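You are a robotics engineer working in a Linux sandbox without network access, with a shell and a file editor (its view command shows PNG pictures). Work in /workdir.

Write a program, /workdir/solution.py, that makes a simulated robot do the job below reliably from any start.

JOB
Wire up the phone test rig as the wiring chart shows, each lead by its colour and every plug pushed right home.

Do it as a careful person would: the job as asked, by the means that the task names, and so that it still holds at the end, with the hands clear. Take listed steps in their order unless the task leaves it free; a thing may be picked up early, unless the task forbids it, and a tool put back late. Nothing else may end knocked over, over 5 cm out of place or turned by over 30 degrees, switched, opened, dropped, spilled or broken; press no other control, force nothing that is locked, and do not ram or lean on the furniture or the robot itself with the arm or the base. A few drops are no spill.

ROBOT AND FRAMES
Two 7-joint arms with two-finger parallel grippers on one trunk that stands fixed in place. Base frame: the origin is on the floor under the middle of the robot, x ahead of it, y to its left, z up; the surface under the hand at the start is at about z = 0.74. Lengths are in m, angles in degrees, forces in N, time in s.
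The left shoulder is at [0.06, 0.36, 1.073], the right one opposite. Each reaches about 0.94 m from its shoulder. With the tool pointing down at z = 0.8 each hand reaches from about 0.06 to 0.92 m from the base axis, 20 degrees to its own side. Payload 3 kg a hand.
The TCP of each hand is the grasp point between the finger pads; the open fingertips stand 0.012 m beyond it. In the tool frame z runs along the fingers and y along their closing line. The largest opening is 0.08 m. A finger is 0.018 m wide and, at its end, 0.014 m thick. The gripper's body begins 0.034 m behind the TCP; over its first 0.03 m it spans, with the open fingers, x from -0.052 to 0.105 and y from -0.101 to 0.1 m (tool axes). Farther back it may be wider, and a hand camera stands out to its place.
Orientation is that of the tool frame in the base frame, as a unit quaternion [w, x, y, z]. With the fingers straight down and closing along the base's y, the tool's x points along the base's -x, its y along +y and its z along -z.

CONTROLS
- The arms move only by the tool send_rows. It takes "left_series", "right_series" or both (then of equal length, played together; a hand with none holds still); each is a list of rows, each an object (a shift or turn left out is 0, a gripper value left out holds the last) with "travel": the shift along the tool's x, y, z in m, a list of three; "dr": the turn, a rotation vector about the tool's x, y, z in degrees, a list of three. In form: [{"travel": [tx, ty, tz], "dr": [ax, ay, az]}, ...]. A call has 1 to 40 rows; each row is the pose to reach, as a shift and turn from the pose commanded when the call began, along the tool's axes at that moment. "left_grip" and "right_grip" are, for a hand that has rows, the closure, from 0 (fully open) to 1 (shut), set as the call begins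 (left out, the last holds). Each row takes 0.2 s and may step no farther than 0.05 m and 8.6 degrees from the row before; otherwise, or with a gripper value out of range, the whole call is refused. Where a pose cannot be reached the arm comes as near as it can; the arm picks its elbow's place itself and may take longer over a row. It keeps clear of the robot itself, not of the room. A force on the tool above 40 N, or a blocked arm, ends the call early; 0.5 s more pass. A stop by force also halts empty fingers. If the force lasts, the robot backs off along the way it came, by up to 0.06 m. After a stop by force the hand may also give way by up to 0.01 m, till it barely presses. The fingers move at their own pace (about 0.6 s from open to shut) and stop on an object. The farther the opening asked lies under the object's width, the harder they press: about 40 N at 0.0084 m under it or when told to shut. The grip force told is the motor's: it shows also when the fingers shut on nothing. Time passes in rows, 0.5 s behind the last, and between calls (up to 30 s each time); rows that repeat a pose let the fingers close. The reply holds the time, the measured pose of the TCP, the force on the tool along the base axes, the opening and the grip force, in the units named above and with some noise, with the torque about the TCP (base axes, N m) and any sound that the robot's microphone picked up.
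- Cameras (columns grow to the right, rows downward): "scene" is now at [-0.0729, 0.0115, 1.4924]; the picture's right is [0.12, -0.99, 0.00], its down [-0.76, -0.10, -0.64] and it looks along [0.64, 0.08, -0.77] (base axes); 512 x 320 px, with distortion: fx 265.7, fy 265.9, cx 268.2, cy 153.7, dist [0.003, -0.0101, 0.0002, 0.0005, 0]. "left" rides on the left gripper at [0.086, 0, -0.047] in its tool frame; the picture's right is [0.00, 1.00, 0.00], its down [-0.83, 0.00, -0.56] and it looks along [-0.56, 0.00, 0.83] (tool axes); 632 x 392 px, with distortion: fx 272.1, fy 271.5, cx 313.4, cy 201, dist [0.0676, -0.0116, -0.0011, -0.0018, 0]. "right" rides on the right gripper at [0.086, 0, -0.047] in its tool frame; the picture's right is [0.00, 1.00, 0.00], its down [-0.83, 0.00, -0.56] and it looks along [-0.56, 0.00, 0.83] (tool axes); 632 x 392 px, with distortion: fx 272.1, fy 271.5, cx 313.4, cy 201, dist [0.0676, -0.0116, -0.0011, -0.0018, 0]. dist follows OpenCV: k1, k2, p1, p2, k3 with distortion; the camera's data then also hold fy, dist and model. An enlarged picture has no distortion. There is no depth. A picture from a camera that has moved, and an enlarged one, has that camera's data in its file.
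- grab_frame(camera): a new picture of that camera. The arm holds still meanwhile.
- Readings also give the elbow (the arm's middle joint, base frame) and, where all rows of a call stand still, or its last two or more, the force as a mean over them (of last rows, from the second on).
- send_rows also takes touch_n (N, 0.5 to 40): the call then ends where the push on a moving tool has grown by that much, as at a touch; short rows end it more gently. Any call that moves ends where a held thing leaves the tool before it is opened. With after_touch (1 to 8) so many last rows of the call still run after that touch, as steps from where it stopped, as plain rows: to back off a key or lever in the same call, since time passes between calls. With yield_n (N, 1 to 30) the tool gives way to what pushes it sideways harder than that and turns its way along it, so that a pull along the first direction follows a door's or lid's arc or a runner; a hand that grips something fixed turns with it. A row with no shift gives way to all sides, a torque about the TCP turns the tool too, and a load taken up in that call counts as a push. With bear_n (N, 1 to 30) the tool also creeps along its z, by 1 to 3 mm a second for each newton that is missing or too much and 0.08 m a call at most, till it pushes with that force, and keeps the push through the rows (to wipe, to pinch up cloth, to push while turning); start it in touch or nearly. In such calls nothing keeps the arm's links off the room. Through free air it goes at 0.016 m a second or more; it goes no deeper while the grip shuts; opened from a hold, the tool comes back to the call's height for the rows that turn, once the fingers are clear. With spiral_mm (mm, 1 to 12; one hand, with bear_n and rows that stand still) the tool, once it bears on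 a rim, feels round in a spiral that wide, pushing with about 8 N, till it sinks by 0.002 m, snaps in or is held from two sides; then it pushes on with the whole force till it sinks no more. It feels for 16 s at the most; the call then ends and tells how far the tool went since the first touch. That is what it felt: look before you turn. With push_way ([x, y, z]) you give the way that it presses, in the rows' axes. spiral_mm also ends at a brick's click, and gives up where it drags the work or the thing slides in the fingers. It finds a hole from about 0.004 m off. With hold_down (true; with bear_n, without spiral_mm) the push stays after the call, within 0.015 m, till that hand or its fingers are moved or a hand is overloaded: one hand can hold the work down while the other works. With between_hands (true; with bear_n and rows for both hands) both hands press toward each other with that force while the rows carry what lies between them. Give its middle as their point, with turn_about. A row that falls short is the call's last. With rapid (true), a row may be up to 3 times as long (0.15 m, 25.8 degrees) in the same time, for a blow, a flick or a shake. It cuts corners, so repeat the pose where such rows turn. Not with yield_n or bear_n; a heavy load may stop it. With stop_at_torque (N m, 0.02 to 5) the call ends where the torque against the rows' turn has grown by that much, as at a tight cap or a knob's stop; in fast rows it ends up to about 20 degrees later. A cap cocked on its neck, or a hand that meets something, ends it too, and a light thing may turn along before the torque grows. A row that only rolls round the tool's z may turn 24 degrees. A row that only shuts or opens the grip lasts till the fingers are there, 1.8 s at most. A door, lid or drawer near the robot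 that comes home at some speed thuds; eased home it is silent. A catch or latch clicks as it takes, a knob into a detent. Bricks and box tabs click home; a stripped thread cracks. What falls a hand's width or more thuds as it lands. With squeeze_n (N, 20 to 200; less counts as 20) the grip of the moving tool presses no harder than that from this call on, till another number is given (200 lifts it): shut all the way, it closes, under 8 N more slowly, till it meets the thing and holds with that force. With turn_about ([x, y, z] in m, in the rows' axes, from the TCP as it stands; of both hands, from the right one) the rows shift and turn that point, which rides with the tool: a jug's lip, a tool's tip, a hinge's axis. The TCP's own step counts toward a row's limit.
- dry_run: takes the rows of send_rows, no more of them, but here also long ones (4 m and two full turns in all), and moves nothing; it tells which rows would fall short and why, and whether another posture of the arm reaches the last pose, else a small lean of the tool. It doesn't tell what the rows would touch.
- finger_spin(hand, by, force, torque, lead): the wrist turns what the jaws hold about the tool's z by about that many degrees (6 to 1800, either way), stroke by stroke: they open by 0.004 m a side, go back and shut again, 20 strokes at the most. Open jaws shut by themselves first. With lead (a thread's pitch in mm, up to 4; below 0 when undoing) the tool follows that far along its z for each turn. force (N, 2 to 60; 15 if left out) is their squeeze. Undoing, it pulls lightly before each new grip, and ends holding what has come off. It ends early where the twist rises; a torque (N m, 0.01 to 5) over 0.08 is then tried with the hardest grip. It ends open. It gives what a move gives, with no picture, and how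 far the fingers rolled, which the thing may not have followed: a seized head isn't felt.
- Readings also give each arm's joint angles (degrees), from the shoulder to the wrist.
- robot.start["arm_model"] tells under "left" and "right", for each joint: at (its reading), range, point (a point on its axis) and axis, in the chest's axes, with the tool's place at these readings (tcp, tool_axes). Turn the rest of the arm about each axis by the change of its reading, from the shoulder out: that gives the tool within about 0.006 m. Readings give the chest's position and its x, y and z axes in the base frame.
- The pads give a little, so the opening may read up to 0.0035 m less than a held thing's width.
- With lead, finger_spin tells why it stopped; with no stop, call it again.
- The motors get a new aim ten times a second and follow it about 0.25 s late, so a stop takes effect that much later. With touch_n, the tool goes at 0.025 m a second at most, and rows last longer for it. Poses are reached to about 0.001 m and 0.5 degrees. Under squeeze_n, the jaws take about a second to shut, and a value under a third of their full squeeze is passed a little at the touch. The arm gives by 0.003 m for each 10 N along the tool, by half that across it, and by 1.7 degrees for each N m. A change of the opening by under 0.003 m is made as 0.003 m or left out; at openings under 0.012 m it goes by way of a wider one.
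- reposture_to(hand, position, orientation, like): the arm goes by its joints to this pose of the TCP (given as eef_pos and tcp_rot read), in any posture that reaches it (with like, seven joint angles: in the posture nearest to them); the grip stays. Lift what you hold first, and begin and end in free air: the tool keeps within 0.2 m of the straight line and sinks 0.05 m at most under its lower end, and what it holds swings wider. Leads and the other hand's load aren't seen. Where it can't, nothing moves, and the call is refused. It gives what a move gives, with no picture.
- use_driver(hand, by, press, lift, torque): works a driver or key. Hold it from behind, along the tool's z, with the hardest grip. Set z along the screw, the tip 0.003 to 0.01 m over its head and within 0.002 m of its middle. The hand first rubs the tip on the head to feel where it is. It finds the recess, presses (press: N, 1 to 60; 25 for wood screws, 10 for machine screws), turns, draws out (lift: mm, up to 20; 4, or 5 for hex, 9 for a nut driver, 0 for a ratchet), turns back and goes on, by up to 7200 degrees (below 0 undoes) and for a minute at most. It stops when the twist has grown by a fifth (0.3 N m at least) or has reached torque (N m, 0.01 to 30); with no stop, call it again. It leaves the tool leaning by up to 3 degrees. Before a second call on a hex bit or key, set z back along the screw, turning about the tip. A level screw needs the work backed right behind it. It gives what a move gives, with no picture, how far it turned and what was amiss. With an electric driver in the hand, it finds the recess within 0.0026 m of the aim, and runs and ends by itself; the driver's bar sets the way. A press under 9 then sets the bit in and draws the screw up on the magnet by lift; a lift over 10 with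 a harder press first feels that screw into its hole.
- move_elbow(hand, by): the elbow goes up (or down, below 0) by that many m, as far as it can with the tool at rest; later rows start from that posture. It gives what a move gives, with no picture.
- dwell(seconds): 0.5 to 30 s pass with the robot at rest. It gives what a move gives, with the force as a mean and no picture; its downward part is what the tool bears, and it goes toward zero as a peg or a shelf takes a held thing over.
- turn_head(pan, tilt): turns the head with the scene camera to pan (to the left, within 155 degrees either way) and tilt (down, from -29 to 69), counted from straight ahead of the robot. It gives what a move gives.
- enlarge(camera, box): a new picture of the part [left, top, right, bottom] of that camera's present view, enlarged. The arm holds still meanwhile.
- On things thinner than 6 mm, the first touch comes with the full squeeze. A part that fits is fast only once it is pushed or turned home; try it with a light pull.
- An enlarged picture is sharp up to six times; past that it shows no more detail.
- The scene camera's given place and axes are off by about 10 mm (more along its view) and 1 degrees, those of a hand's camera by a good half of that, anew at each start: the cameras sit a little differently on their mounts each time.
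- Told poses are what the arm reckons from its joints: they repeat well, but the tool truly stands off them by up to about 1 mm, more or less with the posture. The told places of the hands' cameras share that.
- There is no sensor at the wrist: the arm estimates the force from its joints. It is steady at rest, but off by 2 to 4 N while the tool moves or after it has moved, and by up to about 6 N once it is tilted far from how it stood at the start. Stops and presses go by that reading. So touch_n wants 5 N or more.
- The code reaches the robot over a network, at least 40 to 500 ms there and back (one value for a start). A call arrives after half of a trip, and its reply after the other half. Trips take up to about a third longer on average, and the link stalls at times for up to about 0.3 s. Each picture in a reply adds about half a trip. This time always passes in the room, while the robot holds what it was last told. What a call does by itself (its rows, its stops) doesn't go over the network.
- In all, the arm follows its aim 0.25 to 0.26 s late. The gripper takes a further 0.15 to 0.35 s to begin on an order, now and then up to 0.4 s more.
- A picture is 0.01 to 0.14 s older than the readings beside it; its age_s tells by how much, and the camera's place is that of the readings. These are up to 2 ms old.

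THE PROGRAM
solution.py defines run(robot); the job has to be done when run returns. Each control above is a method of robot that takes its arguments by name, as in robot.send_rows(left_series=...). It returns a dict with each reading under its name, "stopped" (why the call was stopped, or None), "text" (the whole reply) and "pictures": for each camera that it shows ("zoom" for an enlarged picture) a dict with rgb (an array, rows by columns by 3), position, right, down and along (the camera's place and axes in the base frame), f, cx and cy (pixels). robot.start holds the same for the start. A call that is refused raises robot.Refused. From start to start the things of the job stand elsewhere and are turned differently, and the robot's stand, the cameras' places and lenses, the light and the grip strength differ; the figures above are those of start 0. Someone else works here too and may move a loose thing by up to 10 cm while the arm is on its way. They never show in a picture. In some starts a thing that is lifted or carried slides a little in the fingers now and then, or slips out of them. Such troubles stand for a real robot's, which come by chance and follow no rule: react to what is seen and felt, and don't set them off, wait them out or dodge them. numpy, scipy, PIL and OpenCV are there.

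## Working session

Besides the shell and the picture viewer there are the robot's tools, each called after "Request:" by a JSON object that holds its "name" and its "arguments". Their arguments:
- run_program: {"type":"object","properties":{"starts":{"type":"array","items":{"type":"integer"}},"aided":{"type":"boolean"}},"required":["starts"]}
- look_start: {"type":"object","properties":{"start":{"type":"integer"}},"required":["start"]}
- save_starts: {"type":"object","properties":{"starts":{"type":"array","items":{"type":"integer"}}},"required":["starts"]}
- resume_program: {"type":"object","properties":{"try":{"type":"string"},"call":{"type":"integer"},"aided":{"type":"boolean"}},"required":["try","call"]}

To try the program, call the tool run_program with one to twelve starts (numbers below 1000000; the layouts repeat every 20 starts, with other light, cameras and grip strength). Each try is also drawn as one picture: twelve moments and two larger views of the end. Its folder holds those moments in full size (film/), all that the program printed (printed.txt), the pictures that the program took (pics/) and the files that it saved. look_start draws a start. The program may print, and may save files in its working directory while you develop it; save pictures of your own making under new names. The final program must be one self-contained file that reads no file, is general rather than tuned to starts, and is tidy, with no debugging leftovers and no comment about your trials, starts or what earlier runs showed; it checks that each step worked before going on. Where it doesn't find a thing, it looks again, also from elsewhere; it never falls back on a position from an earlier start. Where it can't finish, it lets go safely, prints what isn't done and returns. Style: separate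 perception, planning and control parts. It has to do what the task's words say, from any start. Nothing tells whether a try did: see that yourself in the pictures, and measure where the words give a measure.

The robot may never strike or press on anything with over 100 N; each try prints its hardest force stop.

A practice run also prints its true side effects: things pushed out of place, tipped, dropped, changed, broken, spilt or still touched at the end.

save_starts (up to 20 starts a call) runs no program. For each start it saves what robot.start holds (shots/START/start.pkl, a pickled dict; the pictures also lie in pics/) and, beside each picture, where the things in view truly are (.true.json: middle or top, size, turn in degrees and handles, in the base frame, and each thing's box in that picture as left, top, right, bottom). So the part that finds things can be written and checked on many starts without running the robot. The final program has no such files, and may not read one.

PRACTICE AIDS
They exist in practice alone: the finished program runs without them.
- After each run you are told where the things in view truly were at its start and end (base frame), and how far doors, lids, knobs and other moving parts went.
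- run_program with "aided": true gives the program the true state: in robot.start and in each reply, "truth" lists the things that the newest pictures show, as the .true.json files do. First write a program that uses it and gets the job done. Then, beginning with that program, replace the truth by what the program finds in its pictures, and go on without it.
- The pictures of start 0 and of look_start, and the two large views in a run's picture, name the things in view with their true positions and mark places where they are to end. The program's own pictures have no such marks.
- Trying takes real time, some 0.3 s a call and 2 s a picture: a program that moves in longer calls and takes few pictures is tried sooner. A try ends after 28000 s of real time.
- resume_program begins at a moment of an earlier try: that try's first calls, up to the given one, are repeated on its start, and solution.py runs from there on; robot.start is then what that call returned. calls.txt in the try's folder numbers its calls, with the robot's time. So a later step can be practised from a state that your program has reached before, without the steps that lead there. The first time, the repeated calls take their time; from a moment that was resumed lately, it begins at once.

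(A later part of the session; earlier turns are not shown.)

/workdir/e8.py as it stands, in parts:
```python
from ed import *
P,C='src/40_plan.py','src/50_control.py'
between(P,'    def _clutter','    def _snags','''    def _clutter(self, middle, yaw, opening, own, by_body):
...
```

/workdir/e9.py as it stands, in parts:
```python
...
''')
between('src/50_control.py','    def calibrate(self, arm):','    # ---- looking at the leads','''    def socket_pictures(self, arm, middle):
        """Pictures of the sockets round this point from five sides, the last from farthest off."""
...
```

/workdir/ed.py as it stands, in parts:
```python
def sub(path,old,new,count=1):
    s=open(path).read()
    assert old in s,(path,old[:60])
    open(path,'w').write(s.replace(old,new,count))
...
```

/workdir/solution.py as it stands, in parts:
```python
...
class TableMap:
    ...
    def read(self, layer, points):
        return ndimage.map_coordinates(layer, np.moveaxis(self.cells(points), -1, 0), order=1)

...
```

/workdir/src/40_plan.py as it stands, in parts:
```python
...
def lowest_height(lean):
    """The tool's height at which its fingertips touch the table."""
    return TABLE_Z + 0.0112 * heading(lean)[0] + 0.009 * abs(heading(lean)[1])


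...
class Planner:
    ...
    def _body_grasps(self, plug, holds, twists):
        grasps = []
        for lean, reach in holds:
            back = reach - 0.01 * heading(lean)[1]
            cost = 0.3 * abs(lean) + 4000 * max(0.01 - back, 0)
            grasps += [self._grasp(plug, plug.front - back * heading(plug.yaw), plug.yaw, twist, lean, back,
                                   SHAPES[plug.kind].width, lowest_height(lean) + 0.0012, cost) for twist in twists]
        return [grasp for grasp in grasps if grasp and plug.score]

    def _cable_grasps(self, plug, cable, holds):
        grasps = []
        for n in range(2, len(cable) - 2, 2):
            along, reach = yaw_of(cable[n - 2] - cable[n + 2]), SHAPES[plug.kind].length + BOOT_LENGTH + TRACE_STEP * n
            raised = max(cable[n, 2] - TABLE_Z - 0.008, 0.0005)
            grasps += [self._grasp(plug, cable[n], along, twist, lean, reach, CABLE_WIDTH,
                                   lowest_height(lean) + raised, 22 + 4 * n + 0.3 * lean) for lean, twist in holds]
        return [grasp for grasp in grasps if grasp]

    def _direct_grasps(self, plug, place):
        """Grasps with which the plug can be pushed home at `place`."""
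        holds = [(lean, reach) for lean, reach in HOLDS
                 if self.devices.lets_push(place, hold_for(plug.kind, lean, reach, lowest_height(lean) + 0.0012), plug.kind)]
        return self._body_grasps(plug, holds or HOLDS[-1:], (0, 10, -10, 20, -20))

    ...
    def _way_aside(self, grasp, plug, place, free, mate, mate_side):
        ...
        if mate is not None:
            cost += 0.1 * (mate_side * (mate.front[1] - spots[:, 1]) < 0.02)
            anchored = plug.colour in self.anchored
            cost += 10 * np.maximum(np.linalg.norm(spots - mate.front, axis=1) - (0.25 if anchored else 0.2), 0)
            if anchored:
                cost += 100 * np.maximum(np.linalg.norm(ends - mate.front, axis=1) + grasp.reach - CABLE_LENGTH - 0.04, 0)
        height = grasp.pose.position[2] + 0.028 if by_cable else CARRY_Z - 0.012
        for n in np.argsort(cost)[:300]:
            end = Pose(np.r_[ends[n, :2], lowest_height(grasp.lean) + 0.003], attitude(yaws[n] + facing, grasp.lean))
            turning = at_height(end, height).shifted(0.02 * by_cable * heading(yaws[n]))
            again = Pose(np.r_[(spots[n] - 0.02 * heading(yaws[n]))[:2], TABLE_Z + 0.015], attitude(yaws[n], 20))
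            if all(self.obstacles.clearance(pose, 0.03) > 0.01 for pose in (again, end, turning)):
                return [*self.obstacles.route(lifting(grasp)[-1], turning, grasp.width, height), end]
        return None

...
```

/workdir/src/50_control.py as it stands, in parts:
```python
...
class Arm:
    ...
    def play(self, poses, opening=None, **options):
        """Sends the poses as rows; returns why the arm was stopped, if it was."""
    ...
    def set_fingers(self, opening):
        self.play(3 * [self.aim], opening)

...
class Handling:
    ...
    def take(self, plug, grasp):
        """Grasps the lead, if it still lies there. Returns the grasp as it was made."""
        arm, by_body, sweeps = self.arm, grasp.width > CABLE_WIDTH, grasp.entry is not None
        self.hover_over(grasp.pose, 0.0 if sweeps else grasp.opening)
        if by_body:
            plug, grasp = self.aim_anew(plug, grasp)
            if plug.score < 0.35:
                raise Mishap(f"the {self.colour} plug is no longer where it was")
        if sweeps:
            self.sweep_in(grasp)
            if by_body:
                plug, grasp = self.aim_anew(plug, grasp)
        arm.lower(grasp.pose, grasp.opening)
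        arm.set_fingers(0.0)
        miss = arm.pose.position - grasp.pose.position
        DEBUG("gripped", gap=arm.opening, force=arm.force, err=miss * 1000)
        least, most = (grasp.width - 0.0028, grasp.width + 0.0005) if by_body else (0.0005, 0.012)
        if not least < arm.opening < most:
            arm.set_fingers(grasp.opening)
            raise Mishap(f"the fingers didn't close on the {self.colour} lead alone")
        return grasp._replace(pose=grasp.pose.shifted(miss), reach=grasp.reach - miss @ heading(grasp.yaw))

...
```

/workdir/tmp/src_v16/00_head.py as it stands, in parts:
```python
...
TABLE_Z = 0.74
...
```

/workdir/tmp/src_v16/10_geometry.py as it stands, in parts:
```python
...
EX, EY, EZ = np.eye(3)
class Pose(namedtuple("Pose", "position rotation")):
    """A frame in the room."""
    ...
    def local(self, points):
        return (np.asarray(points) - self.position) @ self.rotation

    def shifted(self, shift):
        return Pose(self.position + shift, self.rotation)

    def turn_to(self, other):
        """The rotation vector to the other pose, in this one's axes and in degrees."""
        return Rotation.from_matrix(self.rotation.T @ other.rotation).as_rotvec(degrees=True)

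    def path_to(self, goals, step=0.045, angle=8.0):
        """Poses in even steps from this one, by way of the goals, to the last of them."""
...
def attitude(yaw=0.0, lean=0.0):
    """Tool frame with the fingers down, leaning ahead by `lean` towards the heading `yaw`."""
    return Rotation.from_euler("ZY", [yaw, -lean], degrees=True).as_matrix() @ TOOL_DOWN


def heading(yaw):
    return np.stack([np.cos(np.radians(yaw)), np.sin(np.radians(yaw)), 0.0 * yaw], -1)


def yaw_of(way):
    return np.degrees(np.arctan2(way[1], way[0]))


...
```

```bash
cd /workdir && cat > t73.py <<'E'
import glob,re,collections
R=[]
for f in sorted(glob.glob('runs/0[234][0-9]_*/out.txt')):
    if re.search('04[678]_',f): continue
    L=open(f).read().split('\n'); step=None
    for i,l in enumerate(L):
        if ' STEP ' in l:
            m=re.search(r'grasp=\((.*?)\) entry',l)
            step=[float(x) for x in re.findall(r'-?\d+\.?\d*',m[1])] if m else None
        if ' gripped ' in l and step:
            gap=float(re.search(r'gap=(\S+)',l)[1]); err=[float(x) for x in re.search(r'err=\[(.*?)\]',l)[1].split()]; fz=float(re.search(r'force=\[(.*?)\]',l)[1].split()[2])
            stop='passed its' in L[i-1] or 'passed its' in L[i+1]
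            R.append((f[5:-8],step,gap,err[2],fz,stop))
C=[r for r in R if abs(r[1][3]-0.004)<1e-6]
print(len(R),len(C))
for r in R:
    if r[5]: print(r)
for lean in (0,12,30):
    c=[r for r in C if r[1][1]==lean]
    print(lean,len(c),'stops',sum(r[5] for r in c),'empty',sum(r[2]<0.0005 for r in c),sorted(collections.Counter(round(r[2]*2000)/2 for r in c).items()))
    print('   errz',sorted(collections.Counter(round(r[3]*2)/2 for r in c).items()))
    print('   empty errz',sorted(round(r[3],1) for r in c if r[2]<0.0005))
E
python3 t73.py; tail -c 1300 runs/048_start124/solution.py; cut -c1-300 runs/048_start124/printed.txt | head
```

```text
1358 226
('020_start29', [20.426, 0.0, 0.077, 0.004, 0.013, 77.316], 0.0018, 0.7, 0.5, True)
('028_start150', [-55.901, 0.0, 0.075, 0.004, 0.013, 63.635], 0.0032, 0.7, 0.5, True)
('033_start90', [-76.988, 0.0, 0.083, 0.004, 0.013, 74.798], 0.0, 0.6, -0.9, True)
('033_start90', [-64.96, 0.0, 0.075, 0.004, 0.013, 64.994], 0.0, 0.7, -2.9, True)
('033_start90', [-52.162, 0.0, 0.067, 0.004, 0.013, 55.074], 0.0, 0.5, 2.8, True)
('033_start90', [-57.673, 0.0, 0.083, 0.004, 0.013, 71.901], 0.0, 0.6, -1.3, True)
('033_start90', [-54.174, 0.0, 0.099, 0.004, 0.013, 87.376], 0.0, 0.4, 2.1, True)
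('040_start44', [38.793, 0.0, 0.052, 0.004, 0.013, 38.0], 0.0015, 0.7, 1.2, True)
('042_start9', [6.628, 28.0, 0.026, 0.011, 0.04, 44.4], 0.0141, 9.0, 3.4, True)
0 133 stops 8 empty 39 [(0.0, 39), (1.0, 4), (1.5, 21), (2.0, 30), (2.5, 21), (3.0, 3), (3.5, 8), (4.0, 7)]
   errz [(-0.5, 4), (0.0, 9), (0.5, 91), (1.0, 14), (3.0, 1), (3.5, 2), (4.0, 11), (5.5, 1)]
   empty errz [-0.6, -0.3, -0.3, -0.2, -0.1, 0.2, 0.2, 0.3, 0.3, 0.3, 0.3, 0.4, 0.4, 0.4, 0.4, 0.4, 0.5, 0.5, 0.5, 0.5, 0.5, 0.6, 0.6, 0.6, 0.6, 0.6, 0.7, 0.7, 0.8, 0.8, 2.9, 3.8, 3.8, 3.9, 4.0, 4.0, 4.1, 4.2, 5.6]
12 80 stops 0 empty 12 [(0.0, 12), (1.0, 1), (1.5, 10), (2.0, 29), (2.5, 16), (3.0, 6), (3.5, 2), (4.0, 2), (4.5, 1), (9.0, 1)]
   errz [(-0.5, 1), (0.0, 5), (0.5, 45), (1.0, 18), (3.5, 6), (4.0, 4), (4.5, 1)]
   empty errz [0.4, 0.4, 0.7, 3.3, 3.3, 3.4, 3.5, 3.7, 3.7, 3.9, 4.0, 4.2]
30 13 stops 0 empty 1 [(0.0, 1), (1.0, 3), (1.5, 7), (2.0, 2)]
   errz [(0.0, 1), (0.5, 9), (1.0, 3)]
   empty errz [1.0]
import numpy as np
from scipy.spatial.transform import Rotation
def run(robot):
    p0=np.array(robot.start['right_eef_pos']); q=robot.start['right_tcp_rot']; R=Rotation.from_quat([*q[1:],q[0]]).as_matrix(); S={'p':p0.copy()}
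    def go(n=3,to=None,**k):
        d=np.zeros(3) if to is None else R.T@(to-S['p'])
        r=robot.send_rows(right_series=[{'travel':(d*min(1,(i+1)/3)).tolist()} for i in range(n)],**k)
        s=r['stopped']; S['p']=np.array(r['right_eef_pos']) if s else S['p']+R@d; S['t']=r['time']
        return f"{r['right_finger_gap']*1e4:.0f}"+('' if not s else '!'+s.split('limit at')[-1][:4])
    OPEN=1-0.013/0.08; rng=np.random.default_rng(0)
    for sq,n in((20,70),(200,40)):
        out=[]
        for i in range(n):
            go(to=p0+[rng.uniform(-0.012,0.006),rng.uniform(-0.002,0.002),rng.uniform(-0.0006,0.0006)]); t=S['t']
            a=go(3,right_grip=1,squeeze_n=sq); t=S['t']-t; b=go(3,right_grip=OPEN); out.append(a+('o'+b[b.index('!'):] if '!' in b else ''))
        print(sq,round(t,1),' '.join(out))
20 2.3 22 26 22 26 22 24 26o! 40  22 22 26 26 26 26 22 22 22 22 24 26 26 22 24 26 22 22 22 26 26 22 22 22 22 22 22 26o! 40  26 24 24 22 22 24 26 22o! 40  26 24 22 26 22 22 26 22 24 26 22 26 22 22 24 24 26 22 24 22 26 26 26 26 22 26 26
200 1.6 18 18 20 20 20 18 13 11 20 20 13 13 13 20 18 18 11 20 20 20 11 11 20 15 11 15 20 20 13 20 20 13 20 20 15 15 13 20 20 13
```

```bash
cd /workdir && cat > exp7.py <<'E'

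def lowest_height(lean): return TABLE_Z + 0.0112 * heading(lean)[0] + 0.009 * abs(heading(lean)[1])
def run(robot):
    def pose(r):
        q=r['right_tcp_rot']; return Pose(np.array(r['right_eef_pos']),Rotation.from_quat([*q[1:],q[0]]).as_matrix())
    p0=pose(robot.start); S={'aim':p0}; yaw=yaw_of(-p0.rotation[:,0])
    def go(path,**k):
        a=S['aim']
        r=robot.send_rows(right_series=[{'travel':a.local(p.position).tolist(),'dr':a.turn_to(p).tolist()} for p in path],**k)
        s=r['stopped']; S['aim']=pose(r) if s else path[-1]; S['z']=r['right_eef_pos'][2]
        return r['right_finger_gap'],(s and s.split('limit at')[-1][:4].strip())
    OPEN=1-0.013/0.08; rng=np.random.default_rng(0); res={}
    for rep in range(3):
      for lean in (0,6,12):
        for i in range(25):
            dz=rng.uniform(-0.0003,0.0016)
            pt=p0.position+rng.uniform(-0.008,0.006)*heading(yaw)+rng.uniform(-0.002,0.002)*heading(yaw+90)
            g=Pose(np.r_[(pt-0.01*heading(lean)[1]*heading(yaw))[:2],lowest_height(lean)+dz],attitude(yaw+rng.uniform(-8,8),lean))
            _,m=go(S['aim'].path_to([g.shifted(0.003*EZ)],0.003,6)+g.shifted(0.003*EZ).path_to([g],0.001)+[g])
            dz=S['z']-lowest_height(lean)
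            gap,a=go(3*[S['aim']],right_grip=1); _,b=go(3*[S['aim']],right_grip=OPEN)
            res.setdefault(lean,[]).append((round(dz*1000,1),gap,m,a,b))
    for lean,R in res.items():
        print(lean,len(R),'empty',[float(r[0]) for r in R if r[1]<0.0005],'gap',np.mean([r[1] for r in R]).round(4))
        print('   ',[(float(r[0]),*r[2:]) for r in R if any(r[2:])])
E
cat src/00_head.py src/10_geometry.py exp7.py > solution.py
```

```text
(no output)
```

Request:
{"name": "resume_program", "arguments": {"try": "045_start124", "call": 121, "aided": true}}

```text
start 124: the program ran to its end; ended at 1377 s after 675 calls; force stops 24, the hardest at 42 N; side effects: none; picture: runs/049_start124/film.png
truly, at the start (base frame, m): blue lead middle [0.492, 0.331, 0.742]; blue phone plug middle [0.599, 0.36, 0.744], turned -89.0 degrees; blue usb plug middle [0.6, 0.304, 0.744], turned -89.0 degrees; red lead middle [0.407, 0.077, 0.742]; red banana plug middle [0.519, 0.101, 0.745], turned -92.0 degrees; red banana plug middle [0.517, 0.045, 0.745], turned -92.0 degrees; black lead middle [0.434, 0.232, 0.742]; black banana plug middle [0.549, 0.233, 0.745], turned -104.0 degrees; black banana plug middle [0.536, 0.179, 0.745], turned -104.0 degrees; white lead middle [0.539, 0.036, 0.742]; white usb plug middle [0.614, 0.105, 0.744], turned -119.0 degrees; white phone plug middle [0.587, 0.056, 0.744], turned -119.0 degrees; yellow lead middle [0.389, -0.221, 0.742]; yellow usb plug middle [0.477, -0.153, 0.744], turned -67.0 degrees; yellow power plug middle [0.5, -0.204, 0.745], turned -67.0 degrees; green lead middle [0.518, -0.226, 0.743]
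truly, at the end (base frame, m): blue lead middle [0.492, 0.331, 0.742]; blue phone plug middle [0.599, 0.36, 0.744], turned -89.0 degrees; blue usb plug middle [0.6, 0.304, 0.744], turned -89.0 degrees; red lead middle [0.407, 0.077, 0.742]; red banana plug middle [0.519, 0.101, 0.745], turned -92.0 degrees; red banana plug middle [0.517, 0.045, 0.745], turned -92.0 degrees; black lead middle [0.434, 0.232, 0.742]; black banana plug middle [0.549, 0.233, 0.745], turned -104.0 degrees; black banana plug middle [0.536, 0.179, 0.745], turned -104.0 degrees; white lead middle [0.539, 0.036, 0.742]; white usb plug middle [0.614, 0.105, 0.744], turned -119.0 degrees; white phone plug middle [0.587, 0.056, 0.744], turned -119.0 degrees; yellow lead middle [0.421, -0.276, 0.742]; yellow usb plug middle [0.48, -0.154, 0.744], turned -37.0 degrees; yellow power plug middle [0.545, -0.311, 0.746], turned -85.0 degrees; green lead middle [0.571, -0.272, 0.744]
0 75 empty [] gap 0.0018
    [(1.3, None, None, '40'), (1.1, None, None, '40'), (1.1, None, '40', None), (1.1, None, '40', None), (1.1, None, '40', None), (1.0, None, '40', None), (1.3, None, None, '40'), (1.2, '40', None, None), (1.1, None, None, '40'), (1.2, None, '40', None), (1.2, None, '40', None), (1.1, None, None, '40'), (1.2, None, '40', None)]
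6 75 empty [] gap 0.0017
    [(1.1, None, None, '40'), (1.2, None, None, '40'), (1.0, None, None, '42'), (1.2, None, None, '40'), (1.1, None, None, '40'), (1.2, None, None, '40'), (1.1, None, None, '40'), (1.0, None, None, '40'), (1.3, '40', None, None), (1.2, None, '40', None)]
12 75 empty [] gap 0.0021
    [(1.1, None, None, '40')]
```

```bash
cd /workdir && python3 - <<'E'
s=open('exp7.py').read()
s=s[:s.index("    for rep in range(3):")].replace("S['z']=r['right_eef_pos'][2]","S['z']=r['right_eef_pos'][2]; S['f']=r['right_contact_force'][2]")+'''
    for side,lean,n in ((0,12,40),(0,16,40),(0,-14,30),(0,0,10),(-0.035,0,20)):
        if side: go(S['aim'].path_to([S['aim'].shifted(0.02*EZ),S['aim'].shifted(0.02*EZ+side*heading(yaw+90))],0.01))
        for i in range(n):
            dz=rng.uniform(0.0005,0.0009)
            pt=p0.position+rng.uniform(-0.008,0.006)*heading(yaw)+(side+rng.uniform(-0.002,0.002))*heading(yaw+90)
            g=Pose(np.r_[(pt-0.01*heading(lean)[1]*heading(yaw))[:2],lowest_height(lean)+dz],attitude(yaw+rng.uniform(-8,8),lean))
            _,m=go(S['aim'].path_to([g.shifted(0.005*EZ)],0.003,6)+g.shifted(0.003*EZ).path_to([g],0.001)+[g])
            dz=S['z']-lowest_height(lean)
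            gap,a=go(3*[S['aim']],right_grip=1); _,b=go(3*[S['aim']],right_grip=OPEN)
            res.setdefault((side,lean),[]).append((round(dz*1000,1),gap,m,a,b))
    for lean,R in res.items():
        print(lean,len(R),'dz',np.percentile([r[0] for r in R],[0,50,100]),'empty',sum(r[1]<0.0005 for r in R),'gap',np.mean([r[1] for r in R]).round(4))
        print('   ',[(float(r[0]),*[x or '-' for x in r[2:]]) for r in R if any(r[2:])])
    out=[]
    for dz in np.arange(0.003,-0.0035,-0.0005):
        g=Pose(np.r_[g.position[:2],lowest_height(0)+dz],g.rotation); _,m=go(4*[g]); out.append(f"{dz*1000:.1f}:{(S['z']-lowest_height(0))*1000:.1f}/{S['f']}{m or ''}")
    print(*out)
'''
open('exp8.py','w').write(s)
E
cat src/00_head.py src/10_geometry.py exp8.py > solution.py
```

```text
(no output)
```

Request:
{"name": "resume_program", "arguments": {"try": "045_start124", "call": 121, "aided": true}}

```text
start 124: the program ran to its end; ended at 979 s after 434 calls; force stops 3, the hardest at 40 N; side effects: none; picture: runs/050_start124/film.png
truly, at the start (base frame, m): blue lead middle [0.492, 0.331, 0.742]; blue phone plug middle [0.599, 0.36, 0.744], turned -89.0 degrees; blue usb plug middle [0.6, 0.304, 0.744], turned -89.0 degrees; red lead middle [0.407, 0.077, 0.742]; red banana plug middle [0.519, 0.101, 0.745], turned -92.0 degrees; red banana plug middle [0.517, 0.045, 0.745], turned -92.0 degrees; black lead middle [0.434, 0.232, 0.742]; black banana plug middle [0.549, 0.233, 0.745], turned -104.0 degrees; black banana plug middle [0.536, 0.179, 0.745], turned -104.0 degrees; white lead middle [0.539, 0.036, 0.742]; white usb plug middle [0.614, 0.105, 0.744], turned -119.0 degrees; white phone plug middle [0.587, 0.056, 0.744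], turned -119.0 degrees; yellow lead middle [0.389, -0.221, 0.742]; yellow usb plug middle [0.477, -0.153, 0.744], turned -67.0 degrees; yellow power plug middle [0.5, -0.204, 0.745], turned -67.0 degrees; green lead middle [0.518, -0.226, 0.743]
truly, at the end (base frame, m): blue lead middle [0.492, 0.331, 0.742]; blue phone plug middle [0.599, 0.36, 0.744], turned -89.0 degrees; blue usb plug middle [0.6, 0.304, 0.744], turned -89.0 degrees; red lead middle [0.407, 0.077, 0.742]; red banana plug middle [0.519, 0.101, 0.745], turned -92.0 degrees; red banana plug middle [0.517, 0.045, 0.745], turned -92.0 degrees; black lead middle [0.434, 0.232, 0.742]; black banana plug middle [0.549, 0.233, 0.745], turned -104.0 degrees; black banana plug middle [0.536, 0.179, 0.745], turned -104.0 degrees; white lead middle [0.539, 0.036, 0.742]; white usb plug middle [0.614, 0.105, 0.744], turned -119.0 degrees; white phone plug middle [0.587, 0.056, 0.744], turned -119.0 degrees; yellow lead middle [0.422, -0.276, 0.742]; yellow usb plug middle [0.48, -0.154, 0.744], turned -36.0 degrees; green lead middle [0.569, -0.267, 0.745]; green audio plug middle [0.59, -0.163, 0.746], turned -24.0 degrees
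(0, 12) 40 dz [0.9 1.2 1.5] empty 0 gap 0.002
    [(0.9, '-', '-', '40'), (1.0, '40', '-', '-')]
(0, 16) 40 dz [0.9 1.1 1.5] empty 0 gap 0.0022
    []
(0, -14) 30 dz [1.  1.2 1.3] empty 0 gap 0.002
    []
(0, 0) 10 dz [1.  1.2 1.3] empty 0 gap 0.0016
    [(1.0, '-', '-', '40')]
(-0.035, 0) 20 dz [1.  1.2 1.5] empty 20 gap 0.0
    []
3.0:3.2/-0.9 2.5:3.2/-0.9 2.0:2.2/-1.9 1.5:2.2/-1.9 1.0:1.1/-1.5 0.5:1.1/-1.6 0.0:1.1/1.5 -0.5:1.1/1.5 -1.0:1.1/4.4 -1.5:1.1/4.5 -2.0:1.1/7.5 -2.5:1.1/7.5 -3.0:1.1/10.5
```

```bash
cd /workdir && python3 - <<'E'
s=open('exp8.py').read()
s=s[:s.index("    for side,lean,n in")]+'''
    for rep in range(2):
      for lean in (0,12):
        for i in range(48):
            want=(0.0014,0.0017,0.002,0.0023,0.0026,0.003)[i%6]
            pt=p0.position+rng.uniform(-0.008,0.006)*heading(yaw)+rng.uniform(-0.002,0.002)*heading(yaw+90)
            g=Pose(np.r_[(pt-0.01*heading(lean)[1]*heading(yaw))[:2],lowest_height(lean)+want],attitude(yaw+rng.uniform(-8,8),lean))
            hi,lo=g.shifted(0.012*EZ),g.shifted(0.002*EZ)
            _,m=go(S['aim'].path_to([hi],0.01,6)+hi.path_to([lo],0.004)+lo.path_to([g],0.0008)+[g])
            dz=S['z']-lowest_height(lean)
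            gap,a=go(3*[S['aim']],right_grip=1)
            up,_=go(S['aim'].path_to([g.shifted(0.015*EZ),g.shifted(0.001*EZ)],0.008))
            _,b=go(3*[S['aim']],right_grip=OPEN)
            res.setdefault((lean,want),[]).append((round(dz*1000,1),up,m,a,b))
    for lean,R in res.items():
        print(lean,len(R),'dz',np.percentile([r[0] for r in R],[0,50,100]),'empty',sum(r[1]<0.0005 for r in R),'gap',np.mean([r[1] for r in R]).round(4),[(float(r[0]),*[x or '-' for x in r[2:]]) for r in R if any(r[2:])])
'''
open('exp9.py','w').write(s)
E
cat src/00_head.py src/10_geometry.py exp9.py > solution.py
```

```text
(no output)
```

Request:
{"name": "resume_program", "arguments": {"try": "045_start124", "call": 121, "aided": true}}

```text
start 124: the program ran to its end; ended at 1537 s after 768 calls; force stops 0; side effects: none; picture: runs/051_start124/film.png
truly, at the start (base frame, m): blue lead middle [0.492, 0.331, 0.742]; blue phone plug middle [0.599, 0.36, 0.744], turned -89.0 degrees; blue usb plug middle [0.6, 0.304, 0.744], turned -89.0 degrees; red lead middle [0.407, 0.077, 0.742]; red banana plug middle [0.519, 0.101, 0.745], turned -92.0 degrees; red banana plug middle [0.517, 0.045, 0.745], turned -92.0 degrees; black lead middle [0.434, 0.232, 0.742]; black banana plug middle [0.549, 0.233, 0.745], turned -104.0 degrees; black banana plug middle [0.536, 0.179, 0.745], turned -104.0 degrees; white lead middle [0.539, 0.036, 0.742]; white usb plug middle [0.614, 0.105, 0.744], turned -119.0 degrees; white phone plug middle [0.587, 0.056, 0.744], turned -119.0 degrees; yellow lead middle [0.389, -0.221, 0.742]; yellow usb plug middle [0.477, -0.153, 0.744], turned -67.0 degrees; yellow power plug middle [0.5, -0.204, 0.745], turned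 -67.0 degrees; green lead middle [0.518, -0.226, 0.743]
truly, at the end (base frame, m): blue lead middle [0.492, 0.331, 0.742]; blue phone plug middle [0.599, 0.36, 0.744], turned -89.0 degrees; blue usb plug middle [0.6, 0.304, 0.744], turned -89.0 degrees; red lead middle [0.407, 0.077, 0.742]; red banana plug middle [0.519, 0.101, 0.745], turned -92.0 degrees; red banana plug middle [0.517, 0.045, 0.745], turned -92.0 degrees; black lead middle [0.434, 0.232, 0.742]; black banana plug middle [0.549, 0.233, 0.745], turned -104.0 degrees; black banana plug middle [0.536, 0.179, 0.745], turned -104.0 degrees; white lead middle [0.539, 0.036, 0.742]; white usb plug middle [0.614, 0.105, 0.744], turned -119.0 degrees; white phone plug middle [0.587, 0.056, 0.744], turned -119.0 degrees; yellow lead middle [0.41, -0.27, 0.742]; yellow usb plug middle [0.479, -0.155, 0.744], turned -39.0 degrees; yellow power plug middle [0.528, -0.32, 0.747], turned -94.0 degrees; green lead middle [0.578, -0.279, 0.745]
(0, 0.0014) 16 dz [1.   1.45 2.5 ] empty 0 gap 0.0019 []
(0, 0.0017) 16 dz [1.1  1.85 2.5 ] empty 0 gap 0.0018 []
(0, 0.002) 16 dz [1.2 2.2 3.1] empty 0 gap 0.0018 []
(0, 0.0023) 16 dz [1.5 2.5 3.4] empty 0 gap 0.0019 []
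(0, 0.0026) 16 dz [1.9 2.7 3.6] empty 0 gap 0.0016 []
(0, 0.003) 16 dz [2.2  3.15 4.1 ] empty 0 gap 0.0019 []
(12, 0.0014) 16 dz [1.  2.1 2.9] empty 0 gap 0.002 []
(12, 0.0017) 16 dz [1.2 2.2 3.5] empty 0 gap 0.0021 []
(12, 0.002) 16 dz [2.  2.7 3.6] empty 1 gap 0.0019 []
(12, 0.0023) 16 dz [2.1 2.9 4. ] empty 0 gap 0.0023 []
(12, 0.0026) 16 dz [2.4 3.6 4.5] empty 0 gap 0.002 []
(12, 0.003) 16 dz [3.  3.6 4.5] empty 0 gap 0.002 []
```

```bash
cd /workdir && cat > e10.py <<'E'
from ed import *
P='src/40_plan.py'
sub(P,'''    """The tool's height at which its fingertips touch the table."""
    return TABLE_Z + 0.0112 * heading(lean)[0] + 0.009 * abs(heading(lean)[1])
''','''    """The tool's height at which its fingertips just clear the table. Their flat ends must not scrape over it."""
    return TABLE_Z + 0.0112 * heading(lean)[0] + 0.009 * abs(heading(lean)[1]) + (0.0012 if lean else 0.0016)
''')
sub(P,"SHAPES[plug.kind].width, lowest_height(lean) + 0.0012, cost)","SHAPES[plug.kind].width, lowest_height(lean), cost)")
sub(P,"raised = max(cable[n, 2] - TABLE_Z - 0.008, 0.0005)","raised = max(cable[n, 2] - TABLE_Z - 0.0095, 0.0)")
sub(P,"lean, reach, lowest_height(lean) + 0.0012), plug.kind)]","lean, reach, lowest_height(lean)), plug.kind)]")
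sub(P,"lowest_height(grasp.lean) + 0.003]","lowest_height(grasp.lean) + 0.0018]")
sub('src/50_control.py','''        if not least < arm.opening < most:
            arm.set_fingers(grasp.opening)
''','''        if not least < arm.opening < most:
            arm.play([arm.pose.shifted(0.004 * EZ)])
            arm.set_fingers(grasp.opening)
''')
E
python3 e10.py; grep -n "lowest_height" src/*.py | cut -c1-170; ./mk.sh
```

```text
src/40_plan.py:175:def lowest_height(lean):
src/40_plan.py:344:                                   SHAPES[plug.kind].width, lowest_height(lean), cost) for twist in twists]
src/40_plan.py:353:                                   lowest_height(lean) + raised, 22 + 4 * n + 0.3 * lean) for lean, twist in holds]
src/40_plan.py:359:                 if self.devices.lets_push(place, hold_for(plug.kind, lean, reach, lowest_height(lean)), plug.kind)]
src/40_plan.py:414:            end = Pose(np.r_[ends[n, :2], lowest_height(grasp.lean) + 0.0018], attitude(yaws[n] + facing, grasp.lean))
2040 solution.py
```

Request:
{"name": "run_program", "arguments": {"starts": [121,124,104,24,64,10], "aided": true}}

```text
start 121: the program ran to its end; ended at 679 s after 428 calls; force stops 0; side effects: none; picture: runs/052_start121/film.png
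truly, at the start (base frame, m): blue lead middle [0.532, 0.383, 0.742]; blue phone plug middle [0.637, 0.419, 0.744], turned -85.0 degrees; blue usb plug middle [0.642, 0.364, 0.744], turned -85.0 degrees; red lead middle [0.532, 0.165, 0.742]; red banana plug middle [0.643, 0.138, 0.745], turned -118.0 degrees; red banana plug middle [0.617, 0.088, 0.745], turned -118.0 degrees; black lead middle [0.505, 0.28, 0.742]; black banana plug middle [0.616, 0.252, 0.745], turned -119.0 degrees; black banana plug middle [0.59, 0.202, 0.745], turned -119.0 degrees; white lead middle [0.54, -0.012, 0.742]; white usb plug middle [0.64, 0.037, 0.744], turned -79.0 degrees; white phone plug middle [0.65, -0.018, 0.744], turned -79.0 degrees; yellow lead middle [0.489, -0.143, 0.743]; yellow usb plug middle [0.594, -0.173, 0.745], turned -120.0 degrees; yellow power plug middle [0.571, -0.222, 0.745], turned -121.0 degrees; green lead middle [0.545, -0.115, 0.743]
truly, at the end (base frame, m): blue lead middle [0.585, 0.319, 0.759]; blue phone plug middle [0.691, 0.361, 0.776], turned -90.0 degrees; blue usb plug middle [0.691, 0.28, 0.776], turned -90.0 degrees; red lead middle [0.586, 0.163, 0.759]; red banana plug middle [0.693, 0.228, 0.776], turned -90.0 degrees; red banana plug middle [0.693, 0.122, 0.776], turned -90.0 degrees; black lead middle [0.585, 0.146, 0.76]; black banana plug middle [0.693, 0.186, 0.776], turned -90.0 degrees; black banana plug middle [0.693, 0.084, 0.776], turned -90.0 degrees; white lead middle [0.588, -0.026, 0.758]; white usb plug middle [0.691, 0.042, 0.776], turned -90.0 degrees; white phone plug middle [0.691, -0.087, 0.776], turned -90.0 degrees; yellow lead middle [0.599, -0.108, 0.761]; yellow usb plug middle [0.691, 0.002, 0.776],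 turned -89.0 degrees; yellow power plug middle [0.692, -0.221, 0.776], turned -90.0 degrees; green lead middle [0.584, -0.15, 0.759]
All twelve plugs are home.

start 124: the program ran to its end; ended at 1216 s after 733 calls; force stops 0; side effects: none; picture: runs/052_start124/film.png
truly, at the start (base frame, m): blue lead middle [0.492, 0.331, 0.742]; blue phone plug middle [0.599, 0.36, 0.744], turned -89.0 degrees; blue usb plug middle [0.6, 0.304, 0.744], turned -89.0 degrees; red lead middle [0.407, 0.077, 0.742]; red banana plug middle [0.519, 0.101, 0.745], turned -92.0 degrees; red banana plug middle [0.517, 0.045, 0.745], turned -92.0 degrees; black lead middle [0.434, 0.232, 0.742]; black banana plug middle [0.549, 0.233, 0.745], turned -104.0 degrees; black banana plug middle [0.536, 0.179, 0.745], turned -104.0 degrees; white lead middle [0.539, 0.036, 0.742]; white usb plug middle [0.614, 0.105, 0.744], turned -119.0 degrees; white phone plug middle [0.587, 0.056, 0.744], turned -119.0 degrees; yellow lead middle [0.389, -0.221, 0.742]; yellow usb plug middle [0.477, -0.153, 0.744], turned -67.0 degrees; yellow power plug middle [0.5, -0.204, 0.745], turned -67.0 degrees; green lead middle [0.518, -0.226, 0.743]
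truly, at the end (base frame, m): blue lead middle [0.535, 0.269, 0.76]; blue phone plug middle [0.641, 0.311, 0.776], turned -90.0 degrees; blue usb plug middle [0.641, 0.23, 0.776], turned -90.0 degrees; red lead middle [0.535, 0.122, 0.758]; red banana plug middle [0.643, 0.178, 0.776], turned -90.0 degrees; red banana plug middle [0.643, 0.072, 0.776], turned -90.0 degrees; black lead middle [0.534, 0.085, 0.76]; black banana plug middle [0.643, 0.136, 0.776], turned -90.0 degrees; black banana plug middle [0.643, 0.034, 0.776], turned -90.0 degrees; white lead middle [0.535, -0.047, 0.749]; white usb plug middle [0.583, 0.097, 0.744], turned -77.0 degrees; white phone plug middle [0.641, -0.136, 0.776], turned -91.0 degrees; yellow lead middle [0.55, -0.159, 0.758]; yellow usb plug middle [0.641, -0.048, 0.776], turned -89.0 degrees; yellow power plug middle [0.642, -0.271, 0.776], turned -90.0 degrees; green lead middle [0.537, -0.204, 0.758]
The left arm keeps its posture: it found no way there; nothing moved
Going on from a new look: the right hand fell short.
Going on from a new look: the right hand fell short.
Going on from a new look: the right hand fell short.
Going on from a new look: the right hand fell short.
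Going on from a new look: the right hand fell short.
Going on from a new look: the right hand fell short.
Going on from a new look: the right hand fell short.
Going on from a new look: the right hand fell short.
Going on from a new look: the right hand fell short.
Going on from a new look: the right hand fell short.
Going on from a new look: the right hand fell short.
Going on from a new look: the right hand fell short.
Going on from a new look: the right hand fell short.
Going on from a new look: the right hand fell short.
Going on from a new look: the right hand fell short.
Going on from a new look: the right hand fell short.
Going on from a new look: the right hand fell short.
Going on from a new look: the right hand fell short.
Going on from a new look: the right hand fell short.
Going on from a new look: the right hand fell short.
Going on from a new look: the right hand fell short.
Going on from a new look: the right hand fell short.
Going on from a new look: the right hand fell short.
Going on from a new look: the right hand fell short.
Going on from a new look: the right hand fell short.
Going on from a new look: the right hand fell short.
Going on from a new look: the right hand fell short.
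Going on from a new look: the right hand fell short.
Going on from a new look: the right hand fell short.
Going on from a new look: the right hand fell short.
Going on from a new look: the right hand fell short.
Not plugged in: meter USB A.

start 104: the program ran to its end; ended at 941 s after 532 calls; force stops 1, the hardest at 40 N; side effects: none; picture: runs/052_start104/film.png
truly, at the start (base frame, m): blue lead middle [0.492, 0.331, 0.742]; blue phone plug middle [0.599, 0.36, 0.744], turned -89.0 degrees; blue usb plug middle [0.6, 0.304, 0.744], turned -89.0 degrees; red lead middle [0.407, 0.077, 0.742]; red banana plug middle [0.519, 0.101, 0.745], turned -92.0 degrees; red banana plug middle [0.517, 0.045, 0.745], turned -92.0 degrees; black lead middle [0.434, 0.232, 0.742]; black banana plug middle [0.549, 0.233, 0.745], turned -104.0 degrees; black banana plug middle [0.536, 0.179, 0.745], turned -104.0 degrees; white lead middle [0.539, 0.036, 0.742]; white usb plug middle [0.614, 0.105, 0.744], turned -119.0 degrees; white phone plug middle [0.587, 0.056, 0.744], turned -119.0 degrees; yellow lead middle [0.389, -0.221, 0.742]; yellow usb plug middle [0.477, -0.153, 0.744], turned -67.0 degrees; yellow power plug middle [0.5, -0.204, 0.745], turned -67.0 degrees; green lead middle [0.518, -0.226, 0.743]
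truly, at the end (base frame, m): blue lead middle [0.535, 0.269, 0.76]; blue phone plug middle [0.641, 0.311, 0.776], turned -90.0 degrees; blue usb plug middle [0.641, 0.23, 0.776], turned -90.0 degrees; red lead middle [0.535, 0.126, 0.758]; red banana plug middle [0.643, 0.178, 0.776], turned -90.0 degrees; red banana plug middle [0.643, 0.072, 0.776], turned -90.0 degrees; black lead middle [0.534, 0.084, 0.759]; black banana plug middle [0.643, 0.136, 0.776], turned -90.0 degrees; black banana plug middle [0.643, 0.034, 0.776], turned -90.0 degrees; white lead middle [0.552, -0.107, 0.759]; white usb plug middle [0.641, -0.008, 0.776], turned -90.0 degrees; white phone plug middle [0.641, -0.137, 0.776], turned -90.0 degrees; yellow lead middle [0.55, -0.157, 0.76]; yellow usb plug middle [0.641, -0.048, 0.776], turned -90.0 degrees; yellow power plug middle [0.642, -0.271, 0.776], turned -90.0 degrees; green lead middle [0.536, -0.199, 0.757]
Going on from a new look: the fingers didn't close on the yellow lead alone.
All twelve plugs are home.

start 24: the program ran to its end; ended at 844 s after 519 calls; force stops 0; side effects: none; picture: runs/052_start24/film.png
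truly, at the start (base frame, m): blue lead middle [0.492, 0.331, 0.742]; blue phone plug middle [0.599, 0.36, 0.744], turned -89.0 degrees; blue usb plug middle [0.6, 0.304, 0.744], turned -89.0 degrees; red lead middle [0.407, 0.077, 0.742]; red banana plug middle [0.519, 0.101, 0.745], turned -92.0 degrees; red banana plug middle [0.517, 0.045, 0.745], turned -92.0 degrees; black lead middle [0.434, 0.232, 0.742]; black banana plug middle [0.549, 0.233, 0.745], turned -104.0 degrees; black banana plug middle [0.536, 0.179, 0.745], turned -104.0 degrees; white lead middle [0.539, 0.036, 0.742]; white usb plug middle [0.614, 0.105, 0.744], turned -119.0 degrees; white phone plug middle [0.587, 0.056, 0.744], turned -119.0 degrees; yellow lead middle [0.389, -0.221, 0.742]; yellow usb plug middle [0.477, -0.153, 0.744], turned -67.0 degrees; yellow power plug middle [0.5, -0.204, 0.745], turned -67.0 degrees; green lead middle [0.517, -0.226, 0.743]
truly, at the end (base frame, m): blue lead middle [0.535, 0.268, 0.76]; blue phone plug middle [0.641, 0.311, 0.776], turned -90.0 degrees; blue usb plug middle [0.641, 0.23, 0.776], turned -90.0 degrees; red lead middle [0.535, 0.125, 0.758]; red banana plug middle [0.643, 0.178, 0.776], turned -90.0 degrees; red banana plug middle [0.643, 0.072, 0.776], turned -90.0 degrees; black lead middle [0.534, 0.083, 0.76]; black banana plug middle [0.643, 0.136, 0.776], turned -90.0 degrees; black banana plug middle [0.643, 0.034, 0.776], turned -90.0 degrees; white lead middle [0.554, -0.108, 0.761]; white usb plug middle [0.641, -0.008, 0.776], turned -90.0 degrees; white phone plug middle [0.641, -0.137, 0.776], turned -91.0 degrees; yellow lead middle [0.55, -0.157, 0.759]; yellow usb plug middle [0.641, -0.048, 0.776], turned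 -90.0 degrees; yellow power plug middle [0.642, -0.271, 0.776], turned -90.0 degrees; green lead middle [0.536, -0.202, 0.758]
All twelve plugs are home.

start 64: the program ran to its end; ended at 1027 s after 518 calls; force stops 0; side effects: none; picture: runs/052_start64/film.png
truly, at the start (base frame, m): blue lead middle [0.492, 0.331, 0.742]; blue phone plug middle [0.599, 0.36, 0.744], turned -89.0 degrees; blue usb plug middle [0.6, 0.304, 0.744], turned -89.0 degrees; red lead middle [0.407, 0.077, 0.742]; red banana plug middle [0.519, 0.101, 0.745], turned -92.0 degrees; red banana plug middle [0.517, 0.045, 0.745], turned -92.0 degrees; black lead middle [0.434, 0.232, 0.742]; black banana plug middle [0.549, 0.233, 0.745], turned -104.0 degrees; black banana plug middle [0.536, 0.179, 0.745], turned -104.0 degrees; white lead middle [0.539, 0.036, 0.742]; white usb plug middle [0.614, 0.105, 0.744], turned -119.0 degrees; white phone plug middle [0.587, 0.056, 0.744], turned -119.0 degrees; yellow lead middle [0.389, -0.221, 0.742]; yellow usb plug middle [0.477, -0.153, 0.744], turned -67.0 degrees; yellow power plug middle [0.5, -0.204, 0.745], turned -67.0 degrees; green lead middle [0.518, -0.226, 0.743]
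truly, at the end (base frame, m): blue lead middle [0.535, 0.268, 0.759]; blue phone plug middle [0.641, 0.311, 0.776], turned -90.0 degrees; blue usb plug middle [0.641, 0.23, 0.776], turned -90.0 degrees; red lead middle [0.535, 0.126, 0.758]; red banana plug middle [0.643, 0.178, 0.776], turned -90.0 degrees; red banana plug middle [0.643, 0.072, 0.776], turned -90.0 degrees; black lead middle [0.534, 0.084, 0.759]; black banana plug middle [0.643, 0.136, 0.776], turned -90.0 degrees; black banana plug middle [0.643, 0.034, 0.776], turned -90.0 degrees; white lead middle [0.559, -0.113, 0.759]; white usb plug middle [0.641, -0.008, 0.776], turned -90.0 degrees; white phone plug middle [0.641, -0.136, 0.776], turned -91.0 degrees; yellow lead middle [0.549, -0.158, 0.76]; yellow usb plug middle [0.641, -0.048, 0.776], turned -90.0 degrees; yellow power plug middle [0.642, -0.271, 0.776], turned -90.0 degrees; green lead middle [0.536, -0.2, 0.758]
The left arm keeps its posture: it found no way there; nothing moved
All twelve plugs are home.

start 10: the program ran to its end; ended at 1021 s after 468 calls; force stops 0; side effects: none; picture: runs/052_start10/film.png
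truly, at the start (base frame, m): blue lead middle [0.376, 0.188, 0.742]; blue phone plug middle [0.486, 0.204, 0.744], turned -96.0 degrees; blue usb plug middle [0.48, 0.149, 0.744], turned -96.0 degrees; red lead middle [0.415, -0.139, 0.743]; red banana plug middle [0.498, -0.061, 0.745], turned -66.0 degrees; red banana plug middle [0.526, -0.11, 0.745], turned -61.0 degrees; black lead middle [0.411, 0.079, 0.742]; black banana plug middle [0.525, 0.091, 0.745], turned -98.0 degrees; black banana plug middle [0.517, 0.036, 0.745], turned -98.0 degrees; white lead middle [0.334, -0.164, 0.743]; white usb plug middle [0.439, -0.128, 0.745], turned -86.0 degrees; white phone plug middle [0.442, -0.175, 0.745], turned -82.0 degrees; yellow lead middle [0.439, -0.399, 0.743]; yellow usb plug middle [0.545, -0.401, 0.744], turned -105.0 degrees; yellow power plug middle [0.541, -0.458, 0.745], turned -108.0 degrees; green lead middle [0.398, -0.334, 0.743]
truly, at the end (base frame, m): blue lead middle [0.485, 0.118, 0.759]; blue phone plug middle [0.591, 0.161, 0.776], turned -90.0 degrees; blue usb plug middle [0.591, 0.08, 0.776], turned -90.0 degrees; red lead middle [0.511, -0.075, 0.76]; red banana plug middle [0.593, 0.028, 0.776], turned -90.0 degrees; red banana plug middle [0.593, -0.078, 0.776], turned -90.0 degrees; black lead middle [0.485, -0.061, 0.758]; black banana plug middle [0.593, -0.014, 0.776], turned -90.0 degrees; black banana plug middle [0.593, -0.116, 0.776], turned -90.0 degrees; white lead middle [0.51, -0.175, 0.764]; white usb plug middle [0.591, -0.158, 0.776], turned -90.0 degrees; white phone plug middle [0.591, -0.287, 0.776], turned -91.0 degrees; yellow lead middle [0.505, -0.309, 0.765]; yellow usb plug middle [0.591, -0.198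, 0.776], turned -90.0 degrees; yellow power plug middle [0.592, -0.421, 0.776], turned -90.0 degrees; green lead middle [0.518, -0.296, 0.765]
Going on from a new look: the white plug met the rig too early.
All twelve plugs are home.
```

```bash
cd /workdir && cp tmp/solution_v14_final.py solution.py; python3 p2.py 40 052_start124 052_start104 052_start24 052_start64 052_start10 052_start121 | cut -c1-700; grep -n -m3 -B6 -A2 " short " runs/052_start124/out.txt | cut -c1-330; grep -B2 -A2 "passed its" runs/052_start104/out.txt | cut -c1-250
```

```text
start124  S11(p34,r84,c70) S11(p45,r52,c38) S11(p56,r52,c38) S11(p67,r52,c38) 7 11 S10(p97,r26,c32) 10 9 8 4 5 2 3 1 0 S6~0(p182,r45,c35)!reach[184]!reach[186]!reach[188]!reach[190]!reach[192]!reach[194]!reach[196]!reach[198]!reach[200]!reach[202]!reach[204]!reach[206]!reach[208]!reach[210]!reach[212]!reach[214]!reach[216]!reach[218]!reach[220]!reach[222]!reach[224]!reach[226]!reach[228]!reach[230]!reach[232]!reach[234]!reach[236]!reach[238]!reach[240]!reach[242]!reach[244] | 1216s
start104  S11(p34,r84,c70) S11(p45,r52,c38) S11(p56,r60,c46) 7 S11(p77,r68,c61)!grip[77] 11(c103,p87) S10(p96,r26,c56)LIMIT 10 9 8 6 4 5 2 3 1 0 | 940s
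start24  S11(p34,r84,c70) S11(p45,r52,c38) S11(p56,r60,c46) S11(p67,r60,c46) 8 6 4 5 2 3 1 0 7 11 10 9~12 | 844s
start64  S11(p34,r84,c70) S11(p45,r52,c38) S11(p56,r52,c38) S11(p67,r52,c38) 8 6 4 5 2 3 1 0 7 11 10 9~8 | 1027s
start10  6!?[37] 6 10 9 8 7~4 11 4 5 3 1 0 2~0 | 1021s
start121  2 4 3 1 0 5~0 11 7 10 9 8~8 6 | 679s
354-847s c504 p182 posture room=26 same=True
355-847s c504 p182 STEP k=6 shift=[0.5552 0.0988 0.7546] grasp=((13.554), (0.0), (0.045), (0.004), (0.013), (35.0)) entry=[0. 0. 0.] draw=0.026 bl=set() at=[0.6271 0.0988 0.7445]
356-861s c511 p182 gripped gap=0.0031 force=[ 0.5 -0.2 -1.1] err=[0.657  0.3533 0.4   ]
357-878s c517 p184 plug colour=white q={'usb': 0.57} at=[0.6041 0.1007] yaw=13.33 coarse=0.7972
358-878s c517 p184 survey side=right loose=[6] early=[] bulky=[]
359-878s c517 p184 costs c=[inf inf inf inf inf inf 0.1 inf inf inf inf inf]
360:882s c518 p184 short at=[0.6413 0.1432 1.012 ] goal=[0.6515 0.1851 1.0157] turn=[-0.2 -2.5 -0.1] joints=[39.8 61.  -0.6 30.6  5.1 94.4 39.7] f=[ 0.5 -1.1 -1.3]
361:884s c520 p184 short at=[0.6312 0.1685 1.0109] goal=[0.6515 0.1851 1.0157] turn=[-0.3335  0.2997 -0.244 ] joints=[39.7 64.1  8.4 25.6 -4.5 94.1 43.6] f=[ 0.   0.  -0.2]
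362-884s c520 p184 MISHAP what=the right hand fell short
363-888s c524 p186 plug colour=white q={'usb': 0.58} at=[0.6019 0.1003] yaw=12.98 coarse=0.8
364-888s c524 p186 survey side=right loose=[6] early=[] bulky=[]
365-888s c524 p186 costs c=[inf inf inf inf inf inf 0.1 inf inf inf inf inf]
366:893s c525 p186 short at=[0.6444 0.1516 1.0156] goal=[0.6498 0.1849 1.0157] turn=[ 0.1145 -0.0438  0.005 ] joints=[38.8 63.7  5.6 25.5 -1.6 94.6 41.3] f=[ 0.  -0.5 -2.1]
367-895s c527 p186 short at=[0.6304 0.169  1.0106] goal=[0.6498 0.1849 1.0157] turn=[-0.214   0.0707 -0.3535] joints=[39.4 62.7  8.8 28.3 -4.6 92.9 44. ] f=[ 1.8 -0.5 -0.5]
368-895s c527 p186 MISHAP what=the right hand fell short
366s c200 p96 STEP k=10 shift=[ 0.5832 -0.2008  0.7571] grasp=((-8.252), (28.0), (0.026), (0.011), (0.058), (56.4)) entry=None draw=0.008 bl=set() at=[ 0.6411 -0.1608  0.7454]
374s c203 p97 hover d=[0.7877 0.7385 0.    ] yaw=0.07385 q=0.8621
380s c205 p97   >> stopped=stopped in row 1 (right hand): the force on the tool passed its limit at 40 N (the readings are from after the stop); the commanded pose is now the measured one heard=None
380s c205 p97 gripped gap=0.0095 force=[-2.9  1.1  4.9] err=[-3.1  2.9  5.1]
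386s c206 p97   >> stopped=stopped in row 10 (right hand): the force on the tool changed by as much as was asked; the commanded pose now lies on the row's line, as far along as the tool got heard=None
```

```bash
cd /workdir && cat src/35_posture.py
```

```text
# ======================================================================
# Planning: the arm's posture
# ======================================================================

class Kinematics:
    """Foresees how an arm's joints move as its tool follows a path."""

    def __init__(self, start, side):
        model = start["arm_model"][side]
        self.chest = Pose(np.array(start["chest position"]), np.array(start["chest axes"]).T)
        self.rest, self.limits = np.array(model["at"]), np.array(model["range"]).T
        self.points, self.axes = np.array(model["point"]), unit(np.array(model["axis"]))
        self.tool = Pose(np.array(model["tcp"]), Rotation.from_matrix(np.array(model["tool_axes"]).T).as_matrix())
        self.outward = 1 if side == "left" else -1

    def forward(self, joints):
        """The tool's pose, how it moves with each joint, and the joints' places."""
        frame, points, axes = self.chest, [], []
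        for point, axis, swing in zip(self.points, self.axes, turn(np.radians(joints - self.rest)[:, None] * self.axes)):
            points.append(frame.place(point))
            axes.append(frame.rotation @ axis)
            frame = Pose(frame.place(point - swing @ point), frame.rotation @ swing)
        tool = Pose(frame.place(self.tool.position), frame.rotation @ self.tool.rotation)
        return tool, np.c_[np.cross(axes, tool.position - points), axes].T, np.array(points)

    def swivel(self, points):
        """How far the elbow is swung outward from straight up, in degrees."""
        reach, upper_arm = unit(points[4] - points[0]), points[3] - points[0]
        up = unit(EZ - reach[2] * reach)
        return np.degrees(np.arctan2(self.outward * upper_arm @ np.cross(up, reach), upper_arm @ up))

    def follow(self, joints, path):
        """The joints at the path's end, and the least room, in degrees, that they have on the way."""
        room = np.inf
        for pose in path:
            for _ in range(2):
                tool, moves, points = self.forward(joints)
                miss = np.r_[pose.position - tool.position, tool.rotation @ np.radians(tool.turn_to(pose))]
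                joints = joints + np.degrees(moves.T @ np.linalg.solve(moves @ moves.T + 1e-4 * np.eye(6), miss))
            swivel, agility = self.swivel(points), np.linalg.svd(moves, compute_uv=False)[-1]
            room = min(room, *(joints - self.limits[0]), *(self.limits[1] - joints),
                       swivel + 60, 120 - swivel, 400 * (agility - 0.05))
        return joints, room

    def plain_posture(self, pose):
        """The joint angles with which the tool gets to the pose straight from where it started."""
        return self.follow(self.rest, self.forward(self.rest)[0].path_to([pose]))[0]

    def postures(self, joints):
        """Other joint angles for the same pose of the tool, with the elbow swung further and further either way."""
        pose, found = self.forward(joints)[0], []
        for way in (1, -1):
            swung, idle = self.plain_posture(pose), way * np.eye(7)[2]
            for _ in range(8):
                found.append(swung)
                for _ in range(3):
                    free = np.linalg.svd(self.forward(swung)[1])[2][-1]
                    idle = free * np.sign(free @ idle)
                    swung, _ = self.follow(swung + 9 * idle, [pose])
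        return found[1:]

    def best_posture(self, joints, goals):
        """The joint angles from which the tool best sets out for the goals, or None if they are out of reach."""
        path = self.forward(joints)[0].path_to(goals)
        best, most = joints, self.follow(joints, path)[1] + 5
        if most < 25:
            for other in self.postures(joints):
                room = self.follow(other, path)[1]
                if room > most:
                    best, most = other, room
        DEBUG("posture", room=int(most), same=best is joints)
        return best if most > 2 else None
```

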